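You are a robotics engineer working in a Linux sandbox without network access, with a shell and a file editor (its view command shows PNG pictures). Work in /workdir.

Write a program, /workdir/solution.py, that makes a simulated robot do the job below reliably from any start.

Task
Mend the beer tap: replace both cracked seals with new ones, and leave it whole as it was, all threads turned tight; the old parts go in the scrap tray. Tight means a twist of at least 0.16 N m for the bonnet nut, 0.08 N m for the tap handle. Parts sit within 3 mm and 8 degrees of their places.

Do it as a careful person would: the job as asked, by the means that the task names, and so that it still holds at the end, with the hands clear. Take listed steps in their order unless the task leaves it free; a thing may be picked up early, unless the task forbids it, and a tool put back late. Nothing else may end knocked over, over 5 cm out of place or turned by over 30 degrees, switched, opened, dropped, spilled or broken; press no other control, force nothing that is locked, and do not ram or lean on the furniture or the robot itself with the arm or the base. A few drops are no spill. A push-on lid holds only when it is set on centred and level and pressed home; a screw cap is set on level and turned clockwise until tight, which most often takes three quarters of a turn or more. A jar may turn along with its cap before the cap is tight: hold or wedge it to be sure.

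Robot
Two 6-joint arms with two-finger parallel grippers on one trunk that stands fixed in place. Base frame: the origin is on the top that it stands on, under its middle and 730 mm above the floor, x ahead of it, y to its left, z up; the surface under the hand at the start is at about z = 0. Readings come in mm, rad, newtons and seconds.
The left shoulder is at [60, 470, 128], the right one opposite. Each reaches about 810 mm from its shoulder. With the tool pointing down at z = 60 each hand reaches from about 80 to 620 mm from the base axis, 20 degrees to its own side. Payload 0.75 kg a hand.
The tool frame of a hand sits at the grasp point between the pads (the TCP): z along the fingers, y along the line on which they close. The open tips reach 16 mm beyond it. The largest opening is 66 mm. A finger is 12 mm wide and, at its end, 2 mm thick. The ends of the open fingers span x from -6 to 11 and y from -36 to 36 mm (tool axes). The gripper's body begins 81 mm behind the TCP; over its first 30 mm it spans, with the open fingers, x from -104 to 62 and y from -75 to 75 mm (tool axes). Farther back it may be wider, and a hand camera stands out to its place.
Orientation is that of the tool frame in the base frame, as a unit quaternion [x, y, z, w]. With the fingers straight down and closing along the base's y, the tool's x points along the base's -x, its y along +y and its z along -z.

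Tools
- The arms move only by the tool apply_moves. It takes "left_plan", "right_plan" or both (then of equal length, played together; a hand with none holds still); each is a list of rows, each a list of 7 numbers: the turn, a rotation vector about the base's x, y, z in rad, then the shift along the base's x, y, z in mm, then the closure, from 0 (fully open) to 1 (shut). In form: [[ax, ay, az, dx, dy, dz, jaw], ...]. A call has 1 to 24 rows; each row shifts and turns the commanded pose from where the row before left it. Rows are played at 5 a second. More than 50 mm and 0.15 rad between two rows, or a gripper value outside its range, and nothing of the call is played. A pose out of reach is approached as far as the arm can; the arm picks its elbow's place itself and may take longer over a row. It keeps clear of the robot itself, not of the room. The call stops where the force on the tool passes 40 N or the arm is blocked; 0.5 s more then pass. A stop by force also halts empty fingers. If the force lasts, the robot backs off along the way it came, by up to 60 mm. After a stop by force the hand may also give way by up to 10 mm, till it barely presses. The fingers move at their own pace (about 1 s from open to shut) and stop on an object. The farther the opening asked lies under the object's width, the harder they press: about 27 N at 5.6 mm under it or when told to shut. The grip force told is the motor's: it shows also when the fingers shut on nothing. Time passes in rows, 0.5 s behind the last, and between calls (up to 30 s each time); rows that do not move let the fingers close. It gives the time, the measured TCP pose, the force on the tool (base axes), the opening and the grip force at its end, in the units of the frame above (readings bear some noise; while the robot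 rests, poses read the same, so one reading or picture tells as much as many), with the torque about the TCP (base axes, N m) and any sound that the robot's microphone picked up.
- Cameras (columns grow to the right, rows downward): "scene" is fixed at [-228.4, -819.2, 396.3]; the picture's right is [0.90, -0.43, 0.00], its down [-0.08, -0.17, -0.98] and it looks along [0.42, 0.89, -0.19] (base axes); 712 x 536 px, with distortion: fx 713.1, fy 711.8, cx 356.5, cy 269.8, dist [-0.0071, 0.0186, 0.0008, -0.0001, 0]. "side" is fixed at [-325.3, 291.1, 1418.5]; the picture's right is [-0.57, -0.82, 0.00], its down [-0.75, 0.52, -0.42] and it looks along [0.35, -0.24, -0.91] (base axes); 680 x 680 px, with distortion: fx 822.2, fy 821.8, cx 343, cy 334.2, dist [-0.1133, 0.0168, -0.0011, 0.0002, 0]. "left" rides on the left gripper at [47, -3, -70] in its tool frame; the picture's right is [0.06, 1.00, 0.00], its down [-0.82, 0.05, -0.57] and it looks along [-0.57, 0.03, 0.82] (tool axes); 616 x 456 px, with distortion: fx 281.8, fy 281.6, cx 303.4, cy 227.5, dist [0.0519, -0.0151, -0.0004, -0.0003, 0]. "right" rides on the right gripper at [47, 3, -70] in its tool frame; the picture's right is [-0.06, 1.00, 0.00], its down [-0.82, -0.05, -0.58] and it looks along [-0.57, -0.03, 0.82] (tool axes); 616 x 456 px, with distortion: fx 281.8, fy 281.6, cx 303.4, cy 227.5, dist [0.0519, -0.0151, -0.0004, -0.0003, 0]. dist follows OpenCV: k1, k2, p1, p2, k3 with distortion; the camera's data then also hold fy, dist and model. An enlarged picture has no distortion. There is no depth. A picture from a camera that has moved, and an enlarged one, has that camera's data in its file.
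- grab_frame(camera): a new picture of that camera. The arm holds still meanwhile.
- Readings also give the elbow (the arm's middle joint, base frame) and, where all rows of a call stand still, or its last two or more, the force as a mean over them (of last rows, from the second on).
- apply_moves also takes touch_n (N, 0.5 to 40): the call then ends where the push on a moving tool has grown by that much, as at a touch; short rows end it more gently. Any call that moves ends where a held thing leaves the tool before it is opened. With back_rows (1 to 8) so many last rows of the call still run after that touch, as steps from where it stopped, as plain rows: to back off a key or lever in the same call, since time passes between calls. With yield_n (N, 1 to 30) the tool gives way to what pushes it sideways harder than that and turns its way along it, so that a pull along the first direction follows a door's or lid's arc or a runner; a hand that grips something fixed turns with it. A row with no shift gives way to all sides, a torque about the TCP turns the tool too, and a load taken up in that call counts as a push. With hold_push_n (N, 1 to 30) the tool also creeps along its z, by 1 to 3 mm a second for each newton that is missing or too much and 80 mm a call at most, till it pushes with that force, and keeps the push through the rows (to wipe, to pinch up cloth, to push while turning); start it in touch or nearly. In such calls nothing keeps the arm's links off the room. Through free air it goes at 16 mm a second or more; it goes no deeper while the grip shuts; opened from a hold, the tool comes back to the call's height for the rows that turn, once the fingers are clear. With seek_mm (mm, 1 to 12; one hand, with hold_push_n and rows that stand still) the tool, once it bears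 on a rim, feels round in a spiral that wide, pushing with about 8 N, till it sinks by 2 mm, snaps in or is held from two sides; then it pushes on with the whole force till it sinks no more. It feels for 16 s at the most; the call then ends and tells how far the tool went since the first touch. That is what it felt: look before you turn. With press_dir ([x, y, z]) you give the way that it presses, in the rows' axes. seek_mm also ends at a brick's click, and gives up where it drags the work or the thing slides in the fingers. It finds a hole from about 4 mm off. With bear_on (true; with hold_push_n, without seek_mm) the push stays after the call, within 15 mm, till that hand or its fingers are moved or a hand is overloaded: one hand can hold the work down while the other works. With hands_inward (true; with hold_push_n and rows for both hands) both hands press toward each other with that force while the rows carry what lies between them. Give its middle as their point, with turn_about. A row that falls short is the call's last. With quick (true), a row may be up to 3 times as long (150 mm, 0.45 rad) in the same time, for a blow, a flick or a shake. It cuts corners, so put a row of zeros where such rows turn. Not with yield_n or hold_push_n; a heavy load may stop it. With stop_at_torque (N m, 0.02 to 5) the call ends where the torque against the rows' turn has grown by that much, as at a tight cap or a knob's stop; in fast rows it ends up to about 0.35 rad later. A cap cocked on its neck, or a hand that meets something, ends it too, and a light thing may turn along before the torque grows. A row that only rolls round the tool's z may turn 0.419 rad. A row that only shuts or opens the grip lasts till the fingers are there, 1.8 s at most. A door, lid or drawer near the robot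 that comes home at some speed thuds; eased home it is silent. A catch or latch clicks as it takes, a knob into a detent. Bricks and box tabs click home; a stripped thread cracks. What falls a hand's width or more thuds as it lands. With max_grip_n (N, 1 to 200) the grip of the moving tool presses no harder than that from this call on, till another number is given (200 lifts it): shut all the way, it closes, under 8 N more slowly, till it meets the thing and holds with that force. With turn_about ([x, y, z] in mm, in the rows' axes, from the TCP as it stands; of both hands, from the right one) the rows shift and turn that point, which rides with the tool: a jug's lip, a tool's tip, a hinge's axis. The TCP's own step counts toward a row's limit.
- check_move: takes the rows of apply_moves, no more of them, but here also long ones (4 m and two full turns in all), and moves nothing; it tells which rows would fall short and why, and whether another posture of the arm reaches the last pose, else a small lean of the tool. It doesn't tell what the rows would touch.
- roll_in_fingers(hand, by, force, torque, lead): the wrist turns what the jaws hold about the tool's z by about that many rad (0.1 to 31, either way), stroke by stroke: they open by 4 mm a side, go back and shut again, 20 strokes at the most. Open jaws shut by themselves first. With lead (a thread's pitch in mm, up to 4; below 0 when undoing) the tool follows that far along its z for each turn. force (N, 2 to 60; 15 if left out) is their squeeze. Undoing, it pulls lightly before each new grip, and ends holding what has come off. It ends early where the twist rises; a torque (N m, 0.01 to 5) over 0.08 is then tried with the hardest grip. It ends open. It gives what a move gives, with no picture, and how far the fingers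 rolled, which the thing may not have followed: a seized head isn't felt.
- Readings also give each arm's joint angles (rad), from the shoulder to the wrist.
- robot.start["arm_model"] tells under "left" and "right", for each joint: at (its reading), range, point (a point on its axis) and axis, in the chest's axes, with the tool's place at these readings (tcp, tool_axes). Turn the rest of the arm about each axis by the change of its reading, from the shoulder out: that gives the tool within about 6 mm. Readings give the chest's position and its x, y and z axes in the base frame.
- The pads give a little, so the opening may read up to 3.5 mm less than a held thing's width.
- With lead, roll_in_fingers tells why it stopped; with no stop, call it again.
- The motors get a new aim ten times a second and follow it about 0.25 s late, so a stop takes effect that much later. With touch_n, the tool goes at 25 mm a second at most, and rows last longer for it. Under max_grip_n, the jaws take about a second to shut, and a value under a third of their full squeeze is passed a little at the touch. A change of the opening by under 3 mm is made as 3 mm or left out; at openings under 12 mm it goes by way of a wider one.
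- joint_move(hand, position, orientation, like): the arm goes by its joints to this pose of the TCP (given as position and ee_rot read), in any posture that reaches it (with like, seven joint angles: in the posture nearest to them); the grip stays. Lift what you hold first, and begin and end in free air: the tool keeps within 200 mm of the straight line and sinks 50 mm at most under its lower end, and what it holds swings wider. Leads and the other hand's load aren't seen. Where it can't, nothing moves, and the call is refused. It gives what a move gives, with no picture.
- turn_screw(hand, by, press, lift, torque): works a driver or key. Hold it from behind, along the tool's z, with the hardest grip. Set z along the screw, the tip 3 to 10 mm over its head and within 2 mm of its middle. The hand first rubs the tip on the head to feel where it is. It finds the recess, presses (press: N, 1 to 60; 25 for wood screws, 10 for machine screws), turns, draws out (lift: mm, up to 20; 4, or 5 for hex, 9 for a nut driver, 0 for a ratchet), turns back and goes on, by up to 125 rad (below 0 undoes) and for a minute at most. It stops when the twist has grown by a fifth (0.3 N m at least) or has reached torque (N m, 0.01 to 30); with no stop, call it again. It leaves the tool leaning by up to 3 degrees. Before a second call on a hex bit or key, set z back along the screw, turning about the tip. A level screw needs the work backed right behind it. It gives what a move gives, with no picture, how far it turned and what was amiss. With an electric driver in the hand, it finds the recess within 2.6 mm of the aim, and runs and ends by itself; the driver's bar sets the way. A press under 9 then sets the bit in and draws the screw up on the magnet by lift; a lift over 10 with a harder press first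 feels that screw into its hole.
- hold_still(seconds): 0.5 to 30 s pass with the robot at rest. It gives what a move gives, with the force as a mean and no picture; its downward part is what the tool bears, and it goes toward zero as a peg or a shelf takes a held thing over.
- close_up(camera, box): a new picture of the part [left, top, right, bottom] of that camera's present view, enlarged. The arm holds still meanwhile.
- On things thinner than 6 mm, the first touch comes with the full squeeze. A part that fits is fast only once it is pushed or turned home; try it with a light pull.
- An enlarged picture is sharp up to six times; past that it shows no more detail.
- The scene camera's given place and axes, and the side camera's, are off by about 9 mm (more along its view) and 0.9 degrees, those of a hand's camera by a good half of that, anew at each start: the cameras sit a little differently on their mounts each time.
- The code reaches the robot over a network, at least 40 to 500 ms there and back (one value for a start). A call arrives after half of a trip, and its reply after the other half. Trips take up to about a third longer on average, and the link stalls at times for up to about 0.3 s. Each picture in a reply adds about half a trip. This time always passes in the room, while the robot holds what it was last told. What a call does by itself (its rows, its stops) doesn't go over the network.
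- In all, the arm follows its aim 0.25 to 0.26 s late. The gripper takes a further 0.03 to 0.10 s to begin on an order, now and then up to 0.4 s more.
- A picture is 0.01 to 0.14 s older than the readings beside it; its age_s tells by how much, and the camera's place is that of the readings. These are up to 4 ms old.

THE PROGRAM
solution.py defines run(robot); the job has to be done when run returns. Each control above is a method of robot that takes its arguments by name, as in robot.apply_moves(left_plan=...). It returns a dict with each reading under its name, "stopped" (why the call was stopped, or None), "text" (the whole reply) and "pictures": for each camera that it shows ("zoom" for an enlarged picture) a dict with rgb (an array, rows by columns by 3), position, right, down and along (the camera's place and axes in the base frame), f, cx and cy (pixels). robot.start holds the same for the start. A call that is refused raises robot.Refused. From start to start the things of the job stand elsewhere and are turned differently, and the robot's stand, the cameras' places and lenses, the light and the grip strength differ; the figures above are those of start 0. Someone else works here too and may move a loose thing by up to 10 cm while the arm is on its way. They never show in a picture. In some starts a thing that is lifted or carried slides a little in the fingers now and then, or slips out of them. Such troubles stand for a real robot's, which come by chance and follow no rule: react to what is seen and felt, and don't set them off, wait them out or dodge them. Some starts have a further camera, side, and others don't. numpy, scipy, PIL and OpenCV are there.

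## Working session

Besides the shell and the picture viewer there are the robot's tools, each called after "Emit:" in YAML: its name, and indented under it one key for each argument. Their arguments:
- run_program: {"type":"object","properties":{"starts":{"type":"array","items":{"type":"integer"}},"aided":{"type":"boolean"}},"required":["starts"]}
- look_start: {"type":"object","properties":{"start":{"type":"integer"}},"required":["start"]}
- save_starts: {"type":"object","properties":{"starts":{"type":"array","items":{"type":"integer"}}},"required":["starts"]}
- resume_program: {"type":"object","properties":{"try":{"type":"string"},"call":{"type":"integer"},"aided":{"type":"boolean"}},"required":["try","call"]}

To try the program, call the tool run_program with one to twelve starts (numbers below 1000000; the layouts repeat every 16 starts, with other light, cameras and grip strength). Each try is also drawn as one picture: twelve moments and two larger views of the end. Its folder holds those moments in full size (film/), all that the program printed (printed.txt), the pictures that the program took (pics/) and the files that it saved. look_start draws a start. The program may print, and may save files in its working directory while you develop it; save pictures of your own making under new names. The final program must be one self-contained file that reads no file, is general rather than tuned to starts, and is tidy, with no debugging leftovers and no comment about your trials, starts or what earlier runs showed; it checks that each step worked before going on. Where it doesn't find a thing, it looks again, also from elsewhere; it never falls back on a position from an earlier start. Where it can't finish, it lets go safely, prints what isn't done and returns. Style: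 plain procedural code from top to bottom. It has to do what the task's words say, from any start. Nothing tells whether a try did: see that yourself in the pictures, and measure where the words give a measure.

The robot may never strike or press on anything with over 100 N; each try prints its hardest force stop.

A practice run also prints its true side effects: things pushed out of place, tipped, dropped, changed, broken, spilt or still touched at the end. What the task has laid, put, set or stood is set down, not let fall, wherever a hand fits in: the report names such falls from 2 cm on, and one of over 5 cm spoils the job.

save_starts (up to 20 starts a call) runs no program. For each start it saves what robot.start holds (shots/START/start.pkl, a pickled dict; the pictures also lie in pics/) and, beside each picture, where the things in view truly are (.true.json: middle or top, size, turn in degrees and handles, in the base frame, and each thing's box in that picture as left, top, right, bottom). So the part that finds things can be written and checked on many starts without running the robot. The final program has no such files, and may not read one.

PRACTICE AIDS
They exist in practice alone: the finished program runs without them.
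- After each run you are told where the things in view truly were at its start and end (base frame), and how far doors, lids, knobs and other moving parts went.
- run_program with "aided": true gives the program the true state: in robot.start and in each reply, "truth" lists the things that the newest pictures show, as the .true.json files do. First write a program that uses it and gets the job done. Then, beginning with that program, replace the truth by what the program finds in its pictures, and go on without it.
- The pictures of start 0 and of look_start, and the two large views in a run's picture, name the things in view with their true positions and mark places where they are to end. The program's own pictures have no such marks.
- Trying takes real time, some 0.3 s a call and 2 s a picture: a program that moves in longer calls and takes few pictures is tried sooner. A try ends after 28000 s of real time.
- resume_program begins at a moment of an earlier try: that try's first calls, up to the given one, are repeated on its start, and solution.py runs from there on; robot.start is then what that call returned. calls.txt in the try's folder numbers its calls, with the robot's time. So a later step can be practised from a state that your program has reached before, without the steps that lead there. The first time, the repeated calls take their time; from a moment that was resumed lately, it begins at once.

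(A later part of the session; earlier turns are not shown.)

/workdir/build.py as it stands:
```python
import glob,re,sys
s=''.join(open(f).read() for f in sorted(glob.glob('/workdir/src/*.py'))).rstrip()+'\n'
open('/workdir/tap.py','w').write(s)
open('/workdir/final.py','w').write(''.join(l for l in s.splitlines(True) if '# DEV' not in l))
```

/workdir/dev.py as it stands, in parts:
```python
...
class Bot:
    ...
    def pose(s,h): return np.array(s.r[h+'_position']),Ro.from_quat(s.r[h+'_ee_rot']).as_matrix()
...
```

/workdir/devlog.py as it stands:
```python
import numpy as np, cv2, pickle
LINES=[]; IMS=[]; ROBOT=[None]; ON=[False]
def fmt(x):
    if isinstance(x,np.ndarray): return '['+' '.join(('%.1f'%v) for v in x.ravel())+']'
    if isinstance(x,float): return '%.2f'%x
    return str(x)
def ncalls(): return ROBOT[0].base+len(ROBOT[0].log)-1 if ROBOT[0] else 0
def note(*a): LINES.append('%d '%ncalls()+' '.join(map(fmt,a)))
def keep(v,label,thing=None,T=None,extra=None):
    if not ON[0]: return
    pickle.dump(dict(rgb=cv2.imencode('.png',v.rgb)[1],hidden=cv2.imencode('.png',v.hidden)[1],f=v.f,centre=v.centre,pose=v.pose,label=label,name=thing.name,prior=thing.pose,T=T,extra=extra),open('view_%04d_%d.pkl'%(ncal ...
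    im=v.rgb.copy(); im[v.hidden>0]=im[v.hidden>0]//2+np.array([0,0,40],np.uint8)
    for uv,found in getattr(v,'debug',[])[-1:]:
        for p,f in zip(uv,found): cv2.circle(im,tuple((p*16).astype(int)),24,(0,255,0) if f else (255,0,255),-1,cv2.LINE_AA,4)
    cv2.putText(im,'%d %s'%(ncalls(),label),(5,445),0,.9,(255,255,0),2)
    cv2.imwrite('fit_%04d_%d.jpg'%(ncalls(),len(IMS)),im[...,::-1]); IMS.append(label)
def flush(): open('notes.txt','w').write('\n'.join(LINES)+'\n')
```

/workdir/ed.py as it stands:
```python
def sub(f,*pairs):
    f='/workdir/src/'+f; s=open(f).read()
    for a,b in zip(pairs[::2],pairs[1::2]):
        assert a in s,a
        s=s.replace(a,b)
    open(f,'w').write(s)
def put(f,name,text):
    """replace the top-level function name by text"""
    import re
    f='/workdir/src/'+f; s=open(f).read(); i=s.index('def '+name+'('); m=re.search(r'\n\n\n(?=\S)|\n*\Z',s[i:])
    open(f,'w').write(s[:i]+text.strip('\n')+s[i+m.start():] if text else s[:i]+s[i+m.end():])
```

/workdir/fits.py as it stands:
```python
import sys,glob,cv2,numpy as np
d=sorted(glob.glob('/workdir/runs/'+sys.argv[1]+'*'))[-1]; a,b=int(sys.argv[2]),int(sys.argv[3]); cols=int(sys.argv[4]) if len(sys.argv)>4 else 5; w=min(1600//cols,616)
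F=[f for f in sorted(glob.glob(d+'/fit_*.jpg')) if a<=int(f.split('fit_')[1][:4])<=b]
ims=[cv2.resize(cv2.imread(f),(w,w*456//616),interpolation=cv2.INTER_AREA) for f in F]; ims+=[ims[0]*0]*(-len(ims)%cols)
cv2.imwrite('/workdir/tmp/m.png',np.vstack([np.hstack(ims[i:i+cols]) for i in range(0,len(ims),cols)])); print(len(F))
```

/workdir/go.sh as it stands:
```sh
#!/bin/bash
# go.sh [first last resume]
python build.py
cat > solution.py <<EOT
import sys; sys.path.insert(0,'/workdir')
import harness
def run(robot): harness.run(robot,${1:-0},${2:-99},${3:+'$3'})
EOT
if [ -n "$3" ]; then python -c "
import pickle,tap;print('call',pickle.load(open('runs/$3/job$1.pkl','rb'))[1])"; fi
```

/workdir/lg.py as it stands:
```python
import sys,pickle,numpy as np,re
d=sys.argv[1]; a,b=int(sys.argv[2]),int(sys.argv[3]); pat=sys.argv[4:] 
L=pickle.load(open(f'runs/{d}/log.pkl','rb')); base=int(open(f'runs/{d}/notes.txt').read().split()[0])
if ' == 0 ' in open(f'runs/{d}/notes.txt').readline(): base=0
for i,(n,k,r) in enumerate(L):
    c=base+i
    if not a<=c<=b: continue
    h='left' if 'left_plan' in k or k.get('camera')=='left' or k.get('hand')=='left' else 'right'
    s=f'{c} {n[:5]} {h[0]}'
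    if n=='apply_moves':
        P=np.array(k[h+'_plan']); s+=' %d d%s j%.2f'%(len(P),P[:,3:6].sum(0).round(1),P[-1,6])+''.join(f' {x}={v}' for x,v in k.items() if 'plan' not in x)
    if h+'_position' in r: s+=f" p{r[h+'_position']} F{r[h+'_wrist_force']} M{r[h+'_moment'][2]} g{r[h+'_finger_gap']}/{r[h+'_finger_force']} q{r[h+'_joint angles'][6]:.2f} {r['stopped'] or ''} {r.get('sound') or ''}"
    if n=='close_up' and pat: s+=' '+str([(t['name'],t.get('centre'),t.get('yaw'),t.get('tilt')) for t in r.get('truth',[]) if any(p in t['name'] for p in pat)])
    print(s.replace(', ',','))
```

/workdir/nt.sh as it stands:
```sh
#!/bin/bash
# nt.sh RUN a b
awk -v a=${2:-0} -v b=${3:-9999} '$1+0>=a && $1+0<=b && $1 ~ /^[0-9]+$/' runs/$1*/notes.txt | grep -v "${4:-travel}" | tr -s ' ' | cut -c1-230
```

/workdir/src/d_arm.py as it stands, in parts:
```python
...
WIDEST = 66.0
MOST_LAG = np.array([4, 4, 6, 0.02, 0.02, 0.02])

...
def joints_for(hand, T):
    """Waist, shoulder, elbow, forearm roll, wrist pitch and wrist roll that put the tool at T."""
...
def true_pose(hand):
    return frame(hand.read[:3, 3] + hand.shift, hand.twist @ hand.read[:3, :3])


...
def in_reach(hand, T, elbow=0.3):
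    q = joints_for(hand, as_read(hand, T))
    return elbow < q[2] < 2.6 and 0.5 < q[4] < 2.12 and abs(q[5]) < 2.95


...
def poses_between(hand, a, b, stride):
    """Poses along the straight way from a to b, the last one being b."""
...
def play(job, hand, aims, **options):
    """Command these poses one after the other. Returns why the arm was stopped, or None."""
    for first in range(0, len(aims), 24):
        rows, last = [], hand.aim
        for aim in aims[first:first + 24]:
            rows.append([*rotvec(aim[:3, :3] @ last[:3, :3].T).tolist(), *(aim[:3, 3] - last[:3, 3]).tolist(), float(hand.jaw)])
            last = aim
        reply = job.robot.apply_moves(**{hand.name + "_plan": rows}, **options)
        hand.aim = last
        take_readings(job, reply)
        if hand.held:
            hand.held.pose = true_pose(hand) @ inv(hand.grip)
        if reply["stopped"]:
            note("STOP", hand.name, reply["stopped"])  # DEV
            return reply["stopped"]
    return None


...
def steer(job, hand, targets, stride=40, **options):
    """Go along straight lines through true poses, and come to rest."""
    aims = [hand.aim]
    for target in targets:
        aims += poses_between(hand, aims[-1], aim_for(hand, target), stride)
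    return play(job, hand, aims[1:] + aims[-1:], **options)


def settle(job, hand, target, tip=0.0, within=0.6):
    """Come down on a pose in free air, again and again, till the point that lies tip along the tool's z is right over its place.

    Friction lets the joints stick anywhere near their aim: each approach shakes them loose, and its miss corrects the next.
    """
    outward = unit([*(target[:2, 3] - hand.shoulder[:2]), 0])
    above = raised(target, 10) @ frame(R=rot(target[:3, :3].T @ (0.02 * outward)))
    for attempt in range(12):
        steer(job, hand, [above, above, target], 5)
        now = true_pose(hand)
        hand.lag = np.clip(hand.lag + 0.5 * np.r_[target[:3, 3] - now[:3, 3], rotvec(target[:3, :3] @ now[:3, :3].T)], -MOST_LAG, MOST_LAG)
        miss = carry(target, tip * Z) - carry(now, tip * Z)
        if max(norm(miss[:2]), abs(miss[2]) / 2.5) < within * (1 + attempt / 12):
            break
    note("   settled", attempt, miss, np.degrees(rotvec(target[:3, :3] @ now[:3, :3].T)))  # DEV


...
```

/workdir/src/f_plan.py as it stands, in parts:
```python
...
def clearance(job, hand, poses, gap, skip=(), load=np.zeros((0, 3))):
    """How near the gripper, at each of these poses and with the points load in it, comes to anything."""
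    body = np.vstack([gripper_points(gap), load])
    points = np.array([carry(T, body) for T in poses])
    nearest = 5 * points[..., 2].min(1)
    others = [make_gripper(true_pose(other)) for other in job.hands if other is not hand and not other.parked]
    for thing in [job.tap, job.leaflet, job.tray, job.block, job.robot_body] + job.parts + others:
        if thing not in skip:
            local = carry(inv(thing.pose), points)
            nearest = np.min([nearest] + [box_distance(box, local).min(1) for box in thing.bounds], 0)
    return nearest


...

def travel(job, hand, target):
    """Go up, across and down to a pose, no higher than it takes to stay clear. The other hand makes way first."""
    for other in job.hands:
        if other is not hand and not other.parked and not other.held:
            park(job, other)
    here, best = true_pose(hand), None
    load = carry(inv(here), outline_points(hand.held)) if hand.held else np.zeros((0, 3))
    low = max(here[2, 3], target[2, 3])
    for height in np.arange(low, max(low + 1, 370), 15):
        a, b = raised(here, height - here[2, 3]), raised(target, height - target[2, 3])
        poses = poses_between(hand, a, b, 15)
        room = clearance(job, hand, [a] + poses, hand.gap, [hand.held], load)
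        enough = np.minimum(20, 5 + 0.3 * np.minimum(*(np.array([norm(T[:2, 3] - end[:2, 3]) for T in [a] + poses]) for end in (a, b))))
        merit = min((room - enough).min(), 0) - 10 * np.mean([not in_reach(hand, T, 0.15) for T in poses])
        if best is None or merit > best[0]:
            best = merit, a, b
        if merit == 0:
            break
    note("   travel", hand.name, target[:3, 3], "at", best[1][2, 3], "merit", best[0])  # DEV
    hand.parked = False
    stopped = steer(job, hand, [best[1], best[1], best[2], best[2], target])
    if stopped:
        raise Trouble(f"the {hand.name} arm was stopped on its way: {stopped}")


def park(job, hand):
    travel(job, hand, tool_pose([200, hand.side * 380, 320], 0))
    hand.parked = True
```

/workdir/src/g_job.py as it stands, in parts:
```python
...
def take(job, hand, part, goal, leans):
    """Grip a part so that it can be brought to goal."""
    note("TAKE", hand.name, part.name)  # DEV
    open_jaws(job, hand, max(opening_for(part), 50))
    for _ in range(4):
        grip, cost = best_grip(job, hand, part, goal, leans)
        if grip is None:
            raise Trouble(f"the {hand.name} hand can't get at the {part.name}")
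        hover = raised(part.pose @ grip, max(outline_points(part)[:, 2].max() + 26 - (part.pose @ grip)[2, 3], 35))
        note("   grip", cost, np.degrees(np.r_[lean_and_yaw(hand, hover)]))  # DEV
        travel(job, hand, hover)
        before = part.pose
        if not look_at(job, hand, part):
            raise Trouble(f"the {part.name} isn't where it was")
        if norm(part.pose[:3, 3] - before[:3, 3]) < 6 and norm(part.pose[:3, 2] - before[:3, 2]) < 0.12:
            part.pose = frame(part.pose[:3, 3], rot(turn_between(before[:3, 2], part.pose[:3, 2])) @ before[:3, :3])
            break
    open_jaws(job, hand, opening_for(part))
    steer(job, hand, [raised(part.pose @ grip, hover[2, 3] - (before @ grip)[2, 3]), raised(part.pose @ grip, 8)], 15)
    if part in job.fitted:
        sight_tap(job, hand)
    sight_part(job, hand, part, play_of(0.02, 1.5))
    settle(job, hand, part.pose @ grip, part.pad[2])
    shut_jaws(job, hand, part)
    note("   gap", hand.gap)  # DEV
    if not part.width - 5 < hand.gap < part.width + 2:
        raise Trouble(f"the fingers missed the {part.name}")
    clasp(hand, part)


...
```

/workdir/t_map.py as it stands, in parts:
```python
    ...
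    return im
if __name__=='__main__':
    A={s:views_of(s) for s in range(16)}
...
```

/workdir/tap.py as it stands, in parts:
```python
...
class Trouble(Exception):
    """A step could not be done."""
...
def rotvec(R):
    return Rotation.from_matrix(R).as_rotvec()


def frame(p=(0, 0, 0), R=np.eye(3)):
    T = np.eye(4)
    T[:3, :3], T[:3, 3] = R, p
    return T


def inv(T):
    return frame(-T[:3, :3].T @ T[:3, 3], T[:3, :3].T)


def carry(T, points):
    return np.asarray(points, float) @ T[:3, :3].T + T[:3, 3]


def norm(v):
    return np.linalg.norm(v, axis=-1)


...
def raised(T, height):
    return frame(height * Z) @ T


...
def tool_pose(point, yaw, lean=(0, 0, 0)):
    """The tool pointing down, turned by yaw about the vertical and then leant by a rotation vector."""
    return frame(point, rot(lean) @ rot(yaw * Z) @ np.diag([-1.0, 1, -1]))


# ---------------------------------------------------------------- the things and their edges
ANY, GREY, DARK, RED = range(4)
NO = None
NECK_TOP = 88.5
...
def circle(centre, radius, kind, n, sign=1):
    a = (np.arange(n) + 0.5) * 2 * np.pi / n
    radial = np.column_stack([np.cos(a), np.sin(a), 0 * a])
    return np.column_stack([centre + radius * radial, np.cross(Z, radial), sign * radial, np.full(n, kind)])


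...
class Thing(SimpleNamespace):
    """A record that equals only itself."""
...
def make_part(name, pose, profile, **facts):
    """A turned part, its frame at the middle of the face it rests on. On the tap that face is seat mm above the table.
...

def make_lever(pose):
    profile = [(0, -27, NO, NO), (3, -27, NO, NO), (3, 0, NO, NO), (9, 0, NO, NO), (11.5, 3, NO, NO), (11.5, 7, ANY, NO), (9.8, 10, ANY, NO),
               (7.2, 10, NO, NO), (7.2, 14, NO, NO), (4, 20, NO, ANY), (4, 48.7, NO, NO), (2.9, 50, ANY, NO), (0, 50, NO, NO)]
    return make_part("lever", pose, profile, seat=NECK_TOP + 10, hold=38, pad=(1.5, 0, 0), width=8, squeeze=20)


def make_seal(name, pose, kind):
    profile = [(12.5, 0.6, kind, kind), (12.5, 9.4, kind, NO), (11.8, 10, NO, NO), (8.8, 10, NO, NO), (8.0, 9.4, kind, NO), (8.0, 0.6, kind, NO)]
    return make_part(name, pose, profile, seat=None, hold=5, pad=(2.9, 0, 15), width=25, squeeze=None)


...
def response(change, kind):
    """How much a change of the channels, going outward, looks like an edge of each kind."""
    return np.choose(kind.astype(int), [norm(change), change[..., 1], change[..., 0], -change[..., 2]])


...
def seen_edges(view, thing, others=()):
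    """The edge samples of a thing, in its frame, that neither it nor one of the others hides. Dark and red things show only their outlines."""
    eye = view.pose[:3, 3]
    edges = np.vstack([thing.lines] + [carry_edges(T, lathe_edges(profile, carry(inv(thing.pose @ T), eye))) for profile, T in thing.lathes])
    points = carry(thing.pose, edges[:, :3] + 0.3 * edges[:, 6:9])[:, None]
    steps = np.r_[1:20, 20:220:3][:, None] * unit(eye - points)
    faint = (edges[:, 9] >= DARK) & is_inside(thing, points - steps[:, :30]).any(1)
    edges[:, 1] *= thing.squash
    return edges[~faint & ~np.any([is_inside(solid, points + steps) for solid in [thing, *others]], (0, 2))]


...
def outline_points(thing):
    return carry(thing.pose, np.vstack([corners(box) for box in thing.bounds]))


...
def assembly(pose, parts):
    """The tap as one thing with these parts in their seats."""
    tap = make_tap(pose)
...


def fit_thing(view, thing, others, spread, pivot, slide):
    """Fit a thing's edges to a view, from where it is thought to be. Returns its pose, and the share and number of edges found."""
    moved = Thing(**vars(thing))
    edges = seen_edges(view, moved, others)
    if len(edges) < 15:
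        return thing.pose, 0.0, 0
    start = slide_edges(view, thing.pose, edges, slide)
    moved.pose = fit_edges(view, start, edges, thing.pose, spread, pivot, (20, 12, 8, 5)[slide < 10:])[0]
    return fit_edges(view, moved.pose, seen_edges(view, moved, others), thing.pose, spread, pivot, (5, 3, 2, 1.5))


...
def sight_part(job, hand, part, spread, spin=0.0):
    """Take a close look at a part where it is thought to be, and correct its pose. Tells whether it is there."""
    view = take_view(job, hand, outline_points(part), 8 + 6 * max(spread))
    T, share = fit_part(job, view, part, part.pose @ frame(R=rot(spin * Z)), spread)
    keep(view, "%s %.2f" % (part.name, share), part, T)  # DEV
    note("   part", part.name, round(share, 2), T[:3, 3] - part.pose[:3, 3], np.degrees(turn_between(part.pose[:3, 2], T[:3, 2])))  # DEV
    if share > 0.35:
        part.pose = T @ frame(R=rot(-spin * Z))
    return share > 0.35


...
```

View /workdir/tmp/m.png

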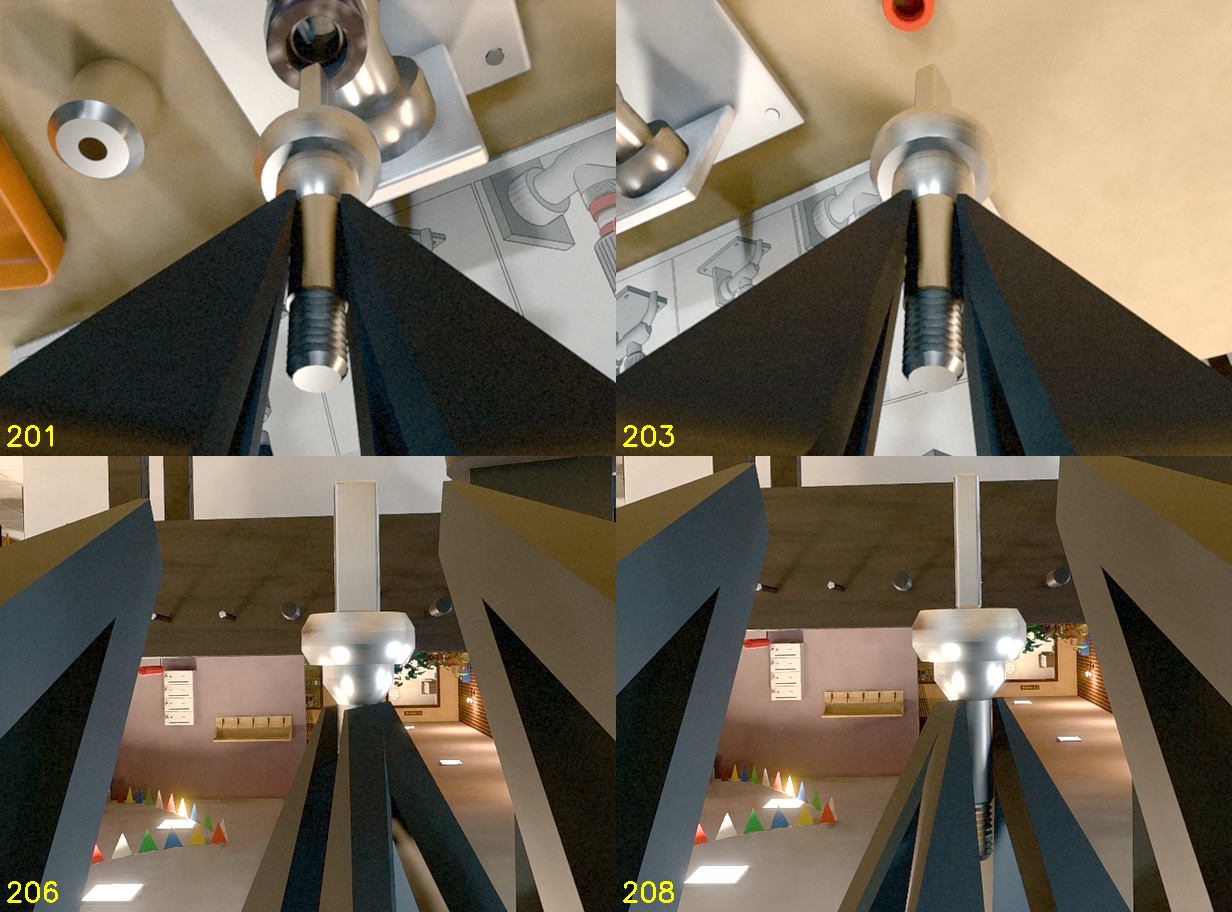

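```bash
cd /workdir; python lg.py 031_start14 186 195 lever;  python lg.py 032_start14 189 201 lever; ./nt.sh 032 189 201
```

```text
186 apply l 2 d[0. 0. 0.] j0.64 max_grip_n=200 p[176.7,-46.6,166.1] F[-3.5,18.1,-5.9] M-0.01 g24.3/0.0 q0.87  
187 apply l 4 d[  0.6  -7.5 -28.4] j0.64 p[178.8,-55.2,140.9] F[0.7,-5.7,5.5] M0.01 g24.3/0.1 q0.85  
188 close l [('tap lever',[175.0,-51.0,110.0],-89.0,1)]
189 close l [('tap lever',[175.0,-51.0,110.0],-89.0,1)]
190 apply l 6 d[-0.  -0.2 -8.4] j0.64 p[176.3,-55.9,132.6] F[-2.6,5.5,1.3] M-0.03 g24.3/0.0 q0.86  
191 apply l 8 d[1.  0.3 2.7] j0.64 p[178.1,-55.6,137.2] F[-1.4,-2.6,4.2] M0.06 g24.3/0.1 q0.85  
192 apply l 2 d[0. 0. 0.] j1.00 max_grip_n=20 p[177.9,-55.3,133.3] F[-0.9,2.1,1.3] M0.0 g7.9/18.8 q0.86  
193 apply l 2 d[0. 0. 0.] j1.00 max_grip_n=20 p[177.9,-55.3,133.4] F[-0.8,1.5,0.7] M0.0 g7.9/18.2 q0.86  
194 apply l 6 d[-0.3  0.2 40.3] j1.00 p[177.4,-53.7,173.3] F[-1.4,16.9,-4.7] M-0.01 g7.5/25.5 q0.83  
195 close l [('tap lever',[175.0,-49.0,149.0],-91.0,2)]
189 close l [('tap lever',[175.0,-51.0,110.0],-89.0,1)]
190 apply l 6 d[-0.2 -0.3 -8.3] j0.64 p[176.5,-56.2,133.6] F[0.5,-4.9,4.6] M0.08 g24.3/0.0 q0.86  
191 apply l 8 d[0.9 0.4 2.3] j0.64 p[177.7,-56.2,133.8] F[1.3,-9.2,4.1] M0.04 g24.3/0.0 q0.86  
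192 apply l 8 d[0.3 0.4 2.2] j0.64 p[178.1,-55.1,130.6] F[1.4,-15.0,3.7] M0.05 g24.3/0.0 q0.86  
193 apply l 8 d[ 0.1 -0.1  1.5] j0.64 p[178.2,-54.8,127.6] F[2.9,-17.1,1.7] M0.06 g24.3/0.1 q0.86  
194 apply l 8 d[ 0.1 -0.3  0. ] j0.64 p[178.5,-54.5,128.9] F[2.1,-18.1,4.3] M0.03 g24.3/0.0 q0.86  
195 apply l 8 d[-0.1 -0.4  0. ] j0.64 p[177.9,-54.6,128.7] F[2.6,-16.3,1.5] M0.03 g24.3/0.1 q0.85  
196 apply l 8 d[ 0.2 -0.4  0. ] j0.64 p[179.0,-55.5,133.0] F[2.6,-14.8,3.9] M0.03 g24.3/0.0 q0.85  
197 apply l 8 d[-0.3  0.1  0. ] j0.64 p[178.3,-56.0,136.0] F[1.3,-8.6,3.7] M0.05 g24.3/0.0 q0.86  
198 apply l 2 d[0. 0. 0.] j1.00 max_grip_n=20 p[178.5,-55.4,134.2] F[-0.3,4.4,0.1] M-0.03 g7.3/25.9 q0.86  
199 apply l 2 d[0. 0. 0.] j1.00 max_grip_n=20 p[178.5,-55.0,134.3] F[-0.1,3.6,0.8] M-0.07 g7.3/26.5 q0.86  
200 apply l 6 d[ 0.2  0.7 41.2] j1.00 p[179.0,-54.8,178.4] F[-3.4,21.3,-6.9] M-0.01 g7.3/26.1 q0.84  
201 close l [('tap lever',[175.0,-50.0,154.0],-89.0,1)]
189 part lever 0.80 [0.2 0.2 -0.2] [0.1 -0.1 -0.0]
197 settled 7 [0.1 0.7 2.1] [-0.3 -0.2 -0.2]
199 gap 7.30
```

```bash
cd /workdir; cat > solution.py <<'E'
import numpy as np
def run(robot):
    j=1-24/66
    def go(rows):
        r=robot.apply_moves(left_plan=[[0,0,0,0,0,float(z),j] for z in rows]); out=[r['left_position'][2]]
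        for _ in range(4): out.append(robot.hold_still(seconds=0.5)['left_position'][2])
        print(rows[-5:],out,r['left_joint angles'][3])
    go([0])
    for rows in ([5,5,0,-5,-5,0],[5,5,0,-5,-5,0],[5,5,0,0,0]+[-2]*5+[0],[5,5,0,0,0]+[-2]*5+[0],[2]*5+[0]+[-2]*5+[0],[2]*5+[0]+[-2]*5+[0],[2]*5+[-1]*10+[0],[2]*5+[-1]*10+[0],[5,5,0,-5,-5,0,0,0,0,0]): go(rows)
E
```

```text
(no output)
```

Emit:
resume_program:
  try: "032_start14"
  call: 197

```text
start 14: the program ran to its end; ended at 403 s after 50 calls; force stops 0; side effects: none; picture: runs/033_start14/film.png
truly, at the start (base frame, mm): new seal middle [255.0, 259.0, 5.0], turned -88.0 degrees; tap lever middle [175.0, -50.0, 109.0], turned -90.0 degrees; new seal middle [227.0, 92.0, 5.0], turned -49.0 degrees; bonnet nut middle [175.0, -50.0, 103.0], turned -90.0 degrees; tap handle middle [175.0, -50.0, 175.0], turned -90.0 degrees; tap scrap top [193.0, -288.0, 4.0], turned -109.0 degrees; leaflet middle [399.0, -127.0, 133.0], turned -88.0 degrees; scrap tray middle [193.0, -288.0, 13.0], turned -109.0 degrees
truly, at the end (base frame, mm): new seal middle [35.0, 116.0, 5.0], turned -58.0 degrees; tap lever middle [175.0, -51.0, 110.0], turned -89.0 degrees; new seal middle [227.0, 92.0, 5.0], turned -49.0 degrees; bonnet nut middle [196.0, -159.0, 20.0], turned -110.0 degrees; tap handle middle [115.0, -168.0, 35.0], turned -163.0 degrees; cracked seal middle [175.0, -50.0, 93.0], turned -90.0 degrees; cracked seal middle [197.0, -263.0, 9.0], turned -76.0 degrees; tap scrap top [193.0, -288.0, 4.0], turned -109.0 degrees; leaflet middle [399.0, -127.0, 133.0], turned -88.0 degrees; spares block middle [116.0, 138.0, 8.0], turned -86.0 degrees; scrap tray middle [193.0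, -288.0, 13.0], turned -109.0 degrees
[0] [135.9, 135.8, 135.7, 135.6, 135.5] 0.958
[5, 0, -5, -5, 0] [135.9, 135.7, 135.6, 135.5, 135.4] 0.958
[5, 0, -5, -5, 0] [138.0, 137.7, 137.5, 137.3, 137.1] 0.953
[-2, -2, -2, -2, 0] [135.3, 135.2, 135.1, 135.0, 134.8] 0.962
[-2, -2, -2, -2, 0] [135.4, 135.3, 135.2, 135.1, 134.6] 0.963
[-2, -2, -2, -2, 0] [134.8, 134.7, 134.5, 134.4, 134.3] 0.965
[-2, -2, -2, -2, 0] [136.3, 136.1, 136.0, 135.8, 135.7] 0.962
[-1, -1, -1, -1, 0] [136.8, 136.6, 136.4, 136.3, 136.1] 0.96
[-1, -1, -1, -1, 0] [136.4, 136.2, 136.1, 135.9, 135.8] 0.962
[0, 0, 0, 0, 0] [135.8, 135.6, 135.4, 135.3, 135.2] 0.963
```

```bash
cd /workdir; python - <<'E'
from ed import *
sub('b_things.py','ANY, GREY, DARK, RED = range(4)','ANY, GREY, SHINY, DARK, RED = range(5)')
sub('c_edges.py','[norm(change), change[..., 1], change[..., 0], -change[..., 2]]','[norm(change), change[..., 1], norm(change), change[..., 0], -change[..., 2]]',
'>= DARK)','>= SHINY)','Dark and red things show only their outlines.','Shiny, dark and red edges count only as outlines.')
put('b_things.py','make_lever','''
def make_lever(pose):
    profile = [(0, -27, NO, NO), (2.4, -27, NO, NO), (2.4, 0, NO, NO), (9.9, 0, SHINY, NO), (11.5, 2.7, SHINY, SHINY), (11.5, 7.3, SHINY, NO),
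               (9.9, 10, ANY, NO), (7, 10, NO, NO), (7, 14, NO, NO), (4, 18.3, NO, ANY), (4, 48.8, NO, NO), (2.9, 50, ANY, NO), (0, 50, NO, NO)]
    return make_part("lever", pose, profile, seat=NECK_TOP + 10, hold=40, pad=(1.5, 0, 0), width=8, squeeze=20)
''')
sub('e_see.py','''    moved = Thing(**vars(thing))
''','''    view.call = thing, [Thing(**vars(o)) for o in others], spread, pivot, slide  # DEV
    moved = Thing(**vars(thing))
''')
s=open('devlog.py').read()
s=s.replace("T=T,extra=extra)","T=T,extra=extra,call=getattr(v,'call',None))")
open('devlog.py','w').write(s)
E
cat > refit.py <<'E'
"""refit.py 'glob of view files' name  -> refit with the present models, contact sheet"""
import sys,glob,pickle,cv2,numpy as np,tap
from tap import *
np.set_printoptions(precision=2,suppress=True,linewidth=200)
MK={'tap handle':make_handle,'bonnet nut':make_nut,'lever':make_lever,'tap':make_tap,'new seal':lambda p:make_seal('new seal',p,RED),'cracked seal':lambda p:make_seal('cracked seal',p,DARK)}
def load(f):
    d=pickle.load(open(f,'rb')); rgb=cv2.imdecode(d['rgb'],1)
    r,g,b=cv2.split(cv2.GaussianBlur(rgb.astype(np.float32),(0,0),0.8))
    v=SimpleNamespace(**{**d,'rgb':rgb,'hidden':cv2.imdecode(d['hidden'],0),'file':f},channels=cv2.merge([(r+g+b)/280,2*(r-b)/(r+b+30),2*(r-g)/(r+g+30)]))
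    return v
def again(t):
    n=MK[t.name](t.pose); n.squash=getattr(t,'squash',1.0); n.seat=getattr(t,'seat',None); return n
def rebuilt(v):
    thing,others,spread,pivot,slide=v.call
    if thing.name=='tap':
        parts=[]
        for name,(_,T) in zip(v.extra,thing.lathes[2:]): p=MK[name](frame()); p.seat=T[2,3]; parts.append(p)
        t=assembly(thing.pose,parts)
    else: t=again(thing)
    return t,[again(o) for o in others],spread,pivot,slide
def draw(v,label):
    im=(255*(v.rgb/255.)**0.7).astype(np.uint8); im[v.hidden>0]=im[v.hidden>0]//2+np.array([0,0,40],np.uint8)
    for uv,found in getattr(v,'debug',[])[-1:]:
        for p,f in zip(uv,found): cv2.circle(im,tuple((p*16).astype(int)),20,(0,255,0) if f else (255,0,255),-1,cv2.LINE_AA,4)
    cv2.putText(im,label,(5,445),0,.8,(255,255,0),2); return im[...,::-1]
def sheet(ims,cols=None):
    cols=cols or (2 if len(ims)<=4 else 3 if len(ims)<=9 else 4 if len(ims)<=16 else 5)
    ims=ims+[ims[0]*0]*(-len(ims)%cols); m=np.vstack([np.hstack(ims[i:i+cols]) for i in range(0,len(ims),cols)])
    s=min(1,1600/m.shape[1]); cv2.imwrite('tmp/m.png',cv2.resize(m,None,fx=s,fy=s,interpolation=cv2.INTER_AREA))
def views(pat,name):
    for f in sorted(glob.glob(f'runs/{pat}.pkl')):
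        d=pickle.load(open(f,'rb'))
        if d['name']==name and d.get('call'): yield load(f)
if __name__=='__main__':
    ims=[]; below=float(sys.argv[3]) if len(sys.argv)>3 else 2
    for v in views(sys.argv[1],sys.argv[2]):
        a=rebuilt(v); T,share,n=fit_thing(v,*a); D=inv(a[0].pose)@T
        tag=v.file.split('/')[1]+' '+v.file.split('_')[-2]
        if share<below:
            print(tag,v.label,'->',round(share,2),n,T[:3,3]-a[0].pose[:3,3],np.degrees(rotvec(D[:3,:3]))); ims.append(draw(v,'%s %.2f'%(tag,share)))
    sheet(ims[:20])
E
sed -i 's/share > 0.35/share > 0.25/g' src/e_see.py; ./go.sh 5 99 031_start14
```

```text
call 181
```

Emit:
resume_program:
  try: "031_start14"
  call: 181
  aided: true

```text
start 14: the program ran to its end; ended at 384 s after 49 calls; force stops 0; side effects: tap lever is still touched; picture: runs/034_start14/film.png
truly, at the start (base frame, mm): new seal middle [255.0, 259.0, 5.0], turned -88.0 degrees; tap lever middle [175.0, -50.0, 109.0], turned -90.0 degrees; new seal middle [227.0, 92.0, 5.0], turned -49.0 degrees; bonnet nut middle [175.0, -50.0, 103.0], turned -90.0 degrees; tap handle middle [175.0, -50.0, 175.0], turned -90.0 degrees; tap scrap top [193.0, -288.0, 4.0], turned -109.0 degrees; leaflet middle [399.0, -127.0, 133.0], turned -88.0 degrees; scrap tray middle [193.0, -288.0, 13.0], turned -109.0 degrees
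truly, at the end (base frame, mm): new seal middle [35.0, 116.0, 5.0], turned -58.0 degrees; tap lever middle [182.0, -52.0, 215.0], turned -92.0 degrees; new seal middle [227.0, 92.0, 5.0], turned -49.0 degrees; bonnet nut middle [196.0, -159.0, 20.0], turned -110.0 degrees; tap handle middle [115.0, -168.0, 35.0], turned -163.0 degrees; cracked seal middle [175.0, -50.0, 93.0], turned -90.0 degrees; cracked seal middle [197.0, -263.0, 9.0], turned -76.0 degrees; tap scrap top [193.0, -288.0, 4.0], turned -109.0 degrees; leaflet middle [399.0, -127.0, 133.0], turned -88.0 degrees; spares block middle [116.0, 138.0, 8.0], turned -86.0 degrees; scrap tray middle [193.0, -288.0, 13.0], turned -109.0 degrees
230 ['205 == 6 step_lower'] Trouble("the cracked seal isn't in the fingers")
```

```bash
cd /workdir; ./nt.sh 034 0 999 xxx; python fits.py 034_start14 186 240 4
```

```text
181 == 5 step_lever
181 TAKE left lever
182 grip 2.80 [-5.7 -5.6 0.0 -45.4]
182 travel left [179.6 -50.4 174.5] at 174.50 merit -2.73
184 tap left 0.81 332 [-0.2 6.5 -1.2] [0.2 0.7 1.2]
185 part lever 0.86 [0.5 -0.7 -0.5] [0.2 0.2 -0.0]
188 tap left 0.79 282 [-0.1 0.2 -0.2] [-0.0 -0.0 0.2]
189 part lever 0.76 [0.1 -0.2 -0.6] [0.2 0.2 -0.0]
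200 settled 10 [-0.2 0.7 2.2] [0.0 -0.0 0.1]
202 gap 7.30
204 part lever 0.86 [0.2 -0.2 -0.5] [-0.4 -0.2 0.0]
204 in hand [7.1 -0.0 37.6] [0.1 7.6 -0.0]
204 travel left [200.0 380.0 320.0] at 320.00 merit -1.38
205 TRUTH [(w seal,35,116,5,-58,0),( lever,175,-49,152,-91,1),(w seal,227,92,5,-49,0),(et nut,196,-159,20,-110,0),(handle,115,-168,35,-163,0),(d seal,175,-50,93,-90,0),(d seal,197,-263,9,-76,0)]
205 == 6 step_lower
205 TAKE right cracked seal
206 grip 8.42 [0.0 -0.0 0.0 -0.4]
206 travel right [181.5 -49.3 143.5] at 316.67 merit 0.00
208 tap right 0.90 341 [-0.2 -0.9 -1.2] [0.2 -0.4 0.8]
209 part cracked seal 0.56 [0.0 0.3 -1.0] [0.1 0.2 -0.0]
212 tap right 0.90 341 [0.1 0.1 0.1] [0.0 -0.0 0.0]
213 part cracked seal 0.58 [0.1 0.2 -0.4] [0.1 0.1 -0.0]
225 settled 11 [-2.4 101.5 -202.6] [-0.0 -0.3 -0.2]
227 gap 23.20
230 part cracked seal 0.00 [-0.0 -0.0 -0.0] [0.0 0.0 0.0]
230 in hand [3.5 -0.0 221.7] [0.0 -0.3 0.0]
230 Traceback (most recent call last):
8
```

View /workdir/tmp/m.png

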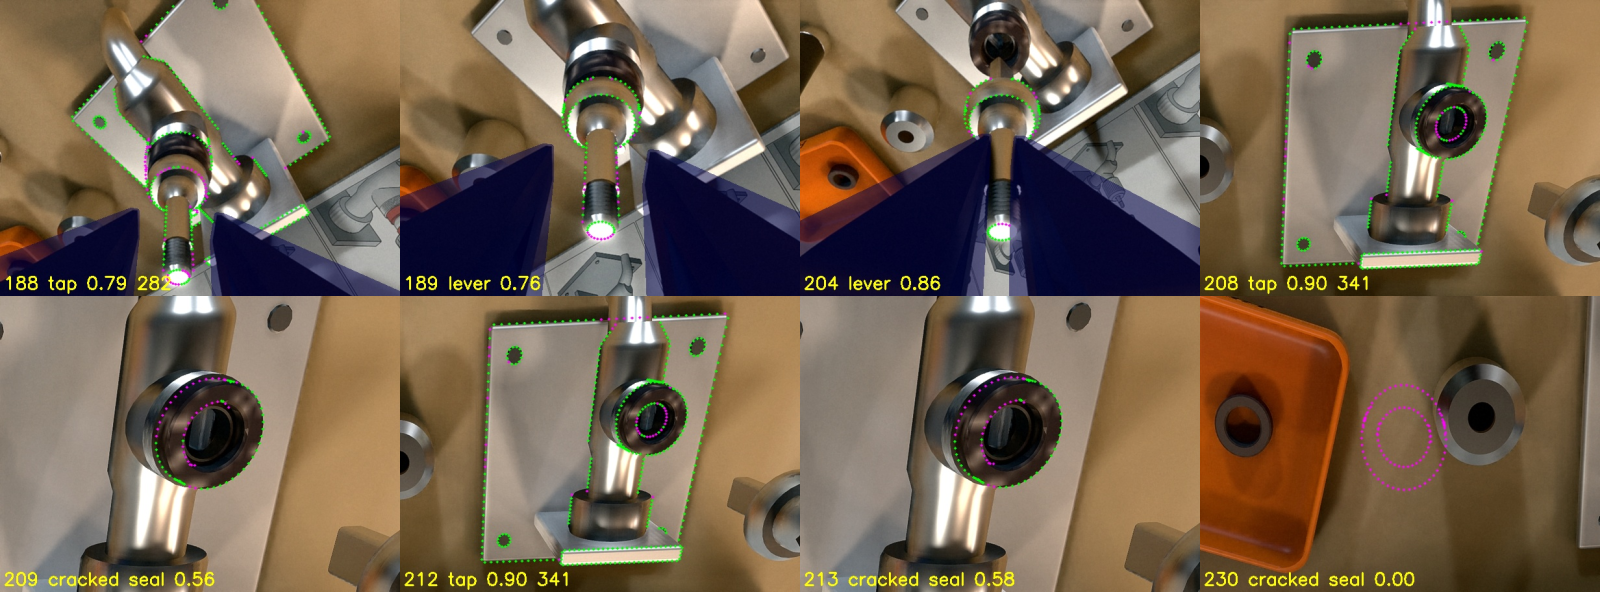

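```bash
cd /workdir; python lg.py 034_start14 203 215; python - <<'E'
import pickle,numpy as np
L=pickle.load(open('/workdir/runs/034_start14/log.pkl','rb'))
for c in (205,207,211):
    n,k,r=L[c-181]; print([l for l in r['text'].split('\n') if not l.startswith(('t:','left_','chest','right_'))], r['stopped'], r.keys() if c==205 else '')
print(np.round(L[205-181][1]['left_plan'],2))
E
```

```text
203 apply l 6 d[ 0.2 -0.2 42.6] j1.00 p[178.8,-54.2,179.3] F[-3.5,18.2,-7.4] M0.0 g7.3/25.8 q0.56  
204 close l
205 apply l 19 d[ 19.2 432.1 139.7] j1.00 p[180.1,-56.0,245.6] F[-3.1,11.1,-2.8] M-0.08 g7.3/26.1 q0.51  
206 apply r 2 d[0. 0. 0.] j0.24 max_grip_n=200 p[198.9,-379.6,314.1] F[-0.4,0.0,-1.4] M0.02 g49.6/0.0 q0.61  
207 apply r 18 d[ -18.5  330.7 -176.5] j0.24 p[187.0,-155.9,308.3] F[-3.0,-8.1,-6.6] M-0.03 g49.5/0.2 q1.21  
208 close r
209 close r
210 apply r 2 d[0. 0. 0.] j0.38 max_grip_n=200 p[186.4,-154.8,307.9] F[-1.0,-3.9,-1.7] M0.04 g41.2/0.0 q1.20  
211 apply r 4 d[  0.2   1.2 -26.9] j0.38 p[186.2,-154.7,307.9] F[-5.1,-8.1,-6.1] M0.09 g41.2/0.0 q1.21  
212 close r
213 close r
214 apply r 6 d[ 0.1  0.1 -8.5] j0.38 p[187.0,-152.5,304.1] F[2.5,6.2,10.3] M0.09 g41.4/0.1 q1.21  
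215 apply r 7 d[-2.6  3.9 -6.3] j0.38 p[187.1,-152.5,304.0] F[3.1,5.9,9.6] M0.08 g41.5/0.3 q1.21  
['left hand out of reach, approached as far as the arm can: row 2 (row 2: the arm is stretched; short by 8.0 mm and 0.0 rad)', "left joints allow a turn about the tool's z of: [3.491, -2.443]"] None dict_keys(['stopped', 'text', 't', 'left_position', 'left_ee_rot', 'left_wrist_force', 'left_moment', 'left_finger_gap', 'left_finger_force', 'left_joint angles', 'left_elbow', 'left hand out of reach, approached as far as the arm can', 'right_position', 'right_ee_rot', 'right_wrist_force', 'right_moment', 'right_finger_gap', 'right_finger_force', 'right_joint angles', 'right_elbow', "left joints allow a turn about the tool's z of", 'chest position', 'chest axes', 'truth', 'pictures'])
['right hand out of reach, approached as far as the arm can: row 9 (row 9: the arm would meet the other arm; short by 30.0 mm and 0.0 rad)', "right joints allow a turn about the tool's z of: [1.745, -0.175]"] None 
['right hand out of reach, approached as far as the arm can: row 2 (row 2: the arm would meet the other arm; short by 12.0 mm and 0.0 rad)', "right joints allow a turn about the tool's z of: [1.745, 0.0]"] None 
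[[ 0.000e+00  0.000e+00 -0.000e+00  1.200e-01  5.900e-01  3.494e+01
   1.000e+00]
 [ 0.000e+00  0.000e+00 -0.000e+00  1.200e-01  5.900e-01  3.494e+01
   1.000e+00]
 [ 0.000e+00  0.000e+00 -0.000e+00  1.200e-01  5.900e-01  3.494e+01
   1.000e+00]
 [ 0.000e+00  0.000e+00 -0.000e+00  1.200e-01  5.900e-01  3.494e+01
   1.000e+00]
 [ 0.000e+00  0.000e+00  0.000e+00  0.000e+00  0.000e+00  0.000e+00
   1.000e+00]
 [-0.000e+00  1.000e-02  7.000e-02  1.700e+00  3.907e+01  0.000e+00
   1.000e+00]
 [-0.000e+00  1.000e-02  7.000e-02  1.700e+00  3.907e+01  0.000e+00
   1.000e+00]
 [-0.000e+00  1.000e-02  7.000e-02  1.700e+00  3.907e+01  0.000e+00
   1.000e+00]
 [-0.000e+00  1.000e-02  7.000e-02  1.700e+00  3.907e+01  0.000e+00
   1.000e+00]
 [ 0.000e+00  1.000e-02  7.000e-02  1.700e+00  3.907e+01  0.000e+00
   1.000e+00]
 [ 0.000e+00  1.000e-02  7.000e-02  1.700e+00  3.907e+01  0.000e+00
   1.000e+00]
 [ 0.000e+00  1.000e-02  7.000e-02  1.700e+00  3.907e+01  0.000e+00
   1.000e+00]
 [ 0.000e+00  1.000e-02  7.000e-02  1.700e+00  3.907e+01  0.000e+00
   1.000e+00]
 [ 0.000e+00  1.000e-02  7.000e-02  1.700e+00  3.907e+01  0.000e+00
   1.000e+00]
 [ 0.000e+00  1.000e-02  7.000e-02  1.700e+00  3.907e+01  0.000e+00
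   1.000e+00]
 [ 0.000e+00  1.000e-02  7.000e-02  1.700e+00  3.907e+01  0.000e+00
   1.000e+00]
 [-0.000e+00  0.000e+00 -0.000e+00  0.000e+00  0.000e+00  0.000e+00
   1.000e+00]
 [ 0.000e+00  0.000e+00  0.000e+00  0.000e+00  0.000e+00  0.000e+00
   1.000e+00]
 [ 0.000e+00  0.000e+00  0.000e+00  0.000e+00  0.000e+00  0.000e+00
   1.000e+00]]
```

```bash
cd /workdir; python - <<'E'
from ed import *
sub('d_arm.py','MOST_LAG = np.array([4, 4, 6, 0.02, 0.02, 0.02])','MOST_LAG = np.array([5, 5, 12, 0.02, 0.02, 0.02])',
'''        if reply["stopped"]:
            note("STOP", hand.name, reply["stopped"])  # DEV
            return reply["stopped"]
''','''        if reply["stopped"] or "out of reach" in reply["text"]:
            note("STOP", hand.name, reply["stopped"] or [k + v for k, v in reply.items() if "reach" in k])  # DEV
            hand.aim = hand.read
            return reply["stopped"] or "out of reach"
''',
'''        hand.lag = np.clip(hand.lag + 0.5 * np.r_[target[:3, 3] - now[:3, 3], rotvec(target[:3, :3] @ now[:3, :3].T)], -MOST_LAG, MOST_LAG)
''','''        error = np.r_[target[:3, 3] - now[:3, 3], rotvec(target[:3, :3] @ now[:3, :3].T)]
        hand.lag = np.clip(hand.lag + error - 0.5 * np.clip(error, -2, 2), -MOST_LAG, MOST_LAG)
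''','note("   settled", attempt, miss,','note("   settled", attempt, miss, "lag", hand.lag[:3], "elbow", joints_for(hand, hand.read)[2],')
put('f_plan.py','travel','''
def travel(job, hand, target):
    """Go up, across and down to a pose, no higher than it takes to stay clear. The other hand makes way first."""
    for other in job.hands:
        if other is not hand and not other.parked:
            park(job, other)
    here, best = true_pose(hand), None
    load = carry(inv(here), outline_points(hand.held)) if hand.held else np.zeros((0, 3))
    for height in np.arange(min(here[2, 3], target[2, 3]), 370, 15):
        a, b = (raised(end, max(height - end[2, 3], 0)) for end in (here, target))
        poses = [a] + poses_between(hand, a, b, 15)
        places = np.array(poses)[:, :2, 3]
        enough = np.minimum(20, 5 + 0.3 * np.minimum(norm(places - a[:2, 3]), norm(places - b[:2, 3])))
        spare = clearance(job, hand, poses, hand.gap, [hand.held], load) - enough
        merit = min(spare.min(), 0) - 100 * np.mean([not in_reach(hand, T, 0.15) for T in poses])
        if best is None or merit > best[0] + 1:
            best = merit, a, b
        if merit == 0:
            break
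    note("   travel", hand.name, target[:3, 3], "at", best[1][2, 3], best[2][2, 3], "merit", best[0])  # DEV
    hand.parked = False
    stopped = steer(job, hand, [best[1], best[1], best[2], best[2], target])
    if stopped:
        raise Trouble(f"the {hand.name} arm was stopped on its way: {stopped}")
''')
put('f_plan.py','park','''
def park(job, hand):
    travel(job, hand, tool_pose([230, hand.side * 360, 200], 0))
    hand.parked = True
''')
sub('f_plan.py','if other is not hand and not other.parked]','if other is not hand and other.held]')
sub('g_job.py','''    steer(job, hand, [raised(part.pose @ grip, hover[2, 3] - (before @ grip)[2, 3]), raised(part.pose @ grip, 8)], 15)
''','''    steer(job, hand, [raised(part.pose @ grip, hover[2, 3] - (before @ grip)[2, 3])], 15)
    settle(job, hand, raised(part.pose @ grip, 10), part.pad[2], 2)
''')
E
./go.sh 5 99 031_start14
```

```text
call 181
```

Emit:
resume_program:
  try: "031_start14"
  call: 181
  aided: true

```text
start 14: the program ran to its end; ended at 439 s after 84 calls; force stops 0; side effects: none; picture: runs/035_start14/film.png
truly, at the start (base frame, mm): new seal middle [255.0, 259.0, 5.0], turned -88.0 degrees; tap lever middle [175.0, -50.0, 109.0], turned -90.0 degrees; new seal middle [227.0, 92.0, 5.0], turned -49.0 degrees; bonnet nut middle [175.0, -50.0, 103.0], turned -90.0 degrees; tap handle middle [175.0, -50.0, 175.0], turned -90.0 degrees; tap scrap top [193.0, -288.0, 4.0], turned -109.0 degrees; leaflet middle [399.0, -127.0, 133.0], turned -88.0 degrees; scrap tray middle [193.0, -288.0, 13.0], turned -109.0 degrees
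truly, at the end (base frame, mm): new seal middle [35.0, 116.0, 5.0], turned -58.0 degrees; tap lever middle [175.0, -49.0, 110.0], turned -90.0 degrees; new seal middle [175.0, -50.0, 93.0], turned 39.0 degrees; bonnet nut middle [196.0, -159.0, 20.0], turned -110.0 degrees; tap handle middle [115.0, -168.0, 35.0], turned -163.0 degrees; cracked seal middle [181.0, -307.0, 9.0], turned -64.0 degrees; cracked seal middle [197.0, -263.0, 9.0], turned -76.0 degrees; tap scrap top [193.0, -288.0, 4.0], turned -109.0 degrees; spares block middle [116.0, 138.0, 8.0], turned -86.0 degrees; scrap tray middle [193.0, -288.0, 13.0], turned -109.0 degrees; leaflet middle [399.0, -127.0, 133.0], turned -88.0 degrees
265 ['262 == 9 step_new_upper'] Trouble('the right arm was stopped on its way: out of reach')
```

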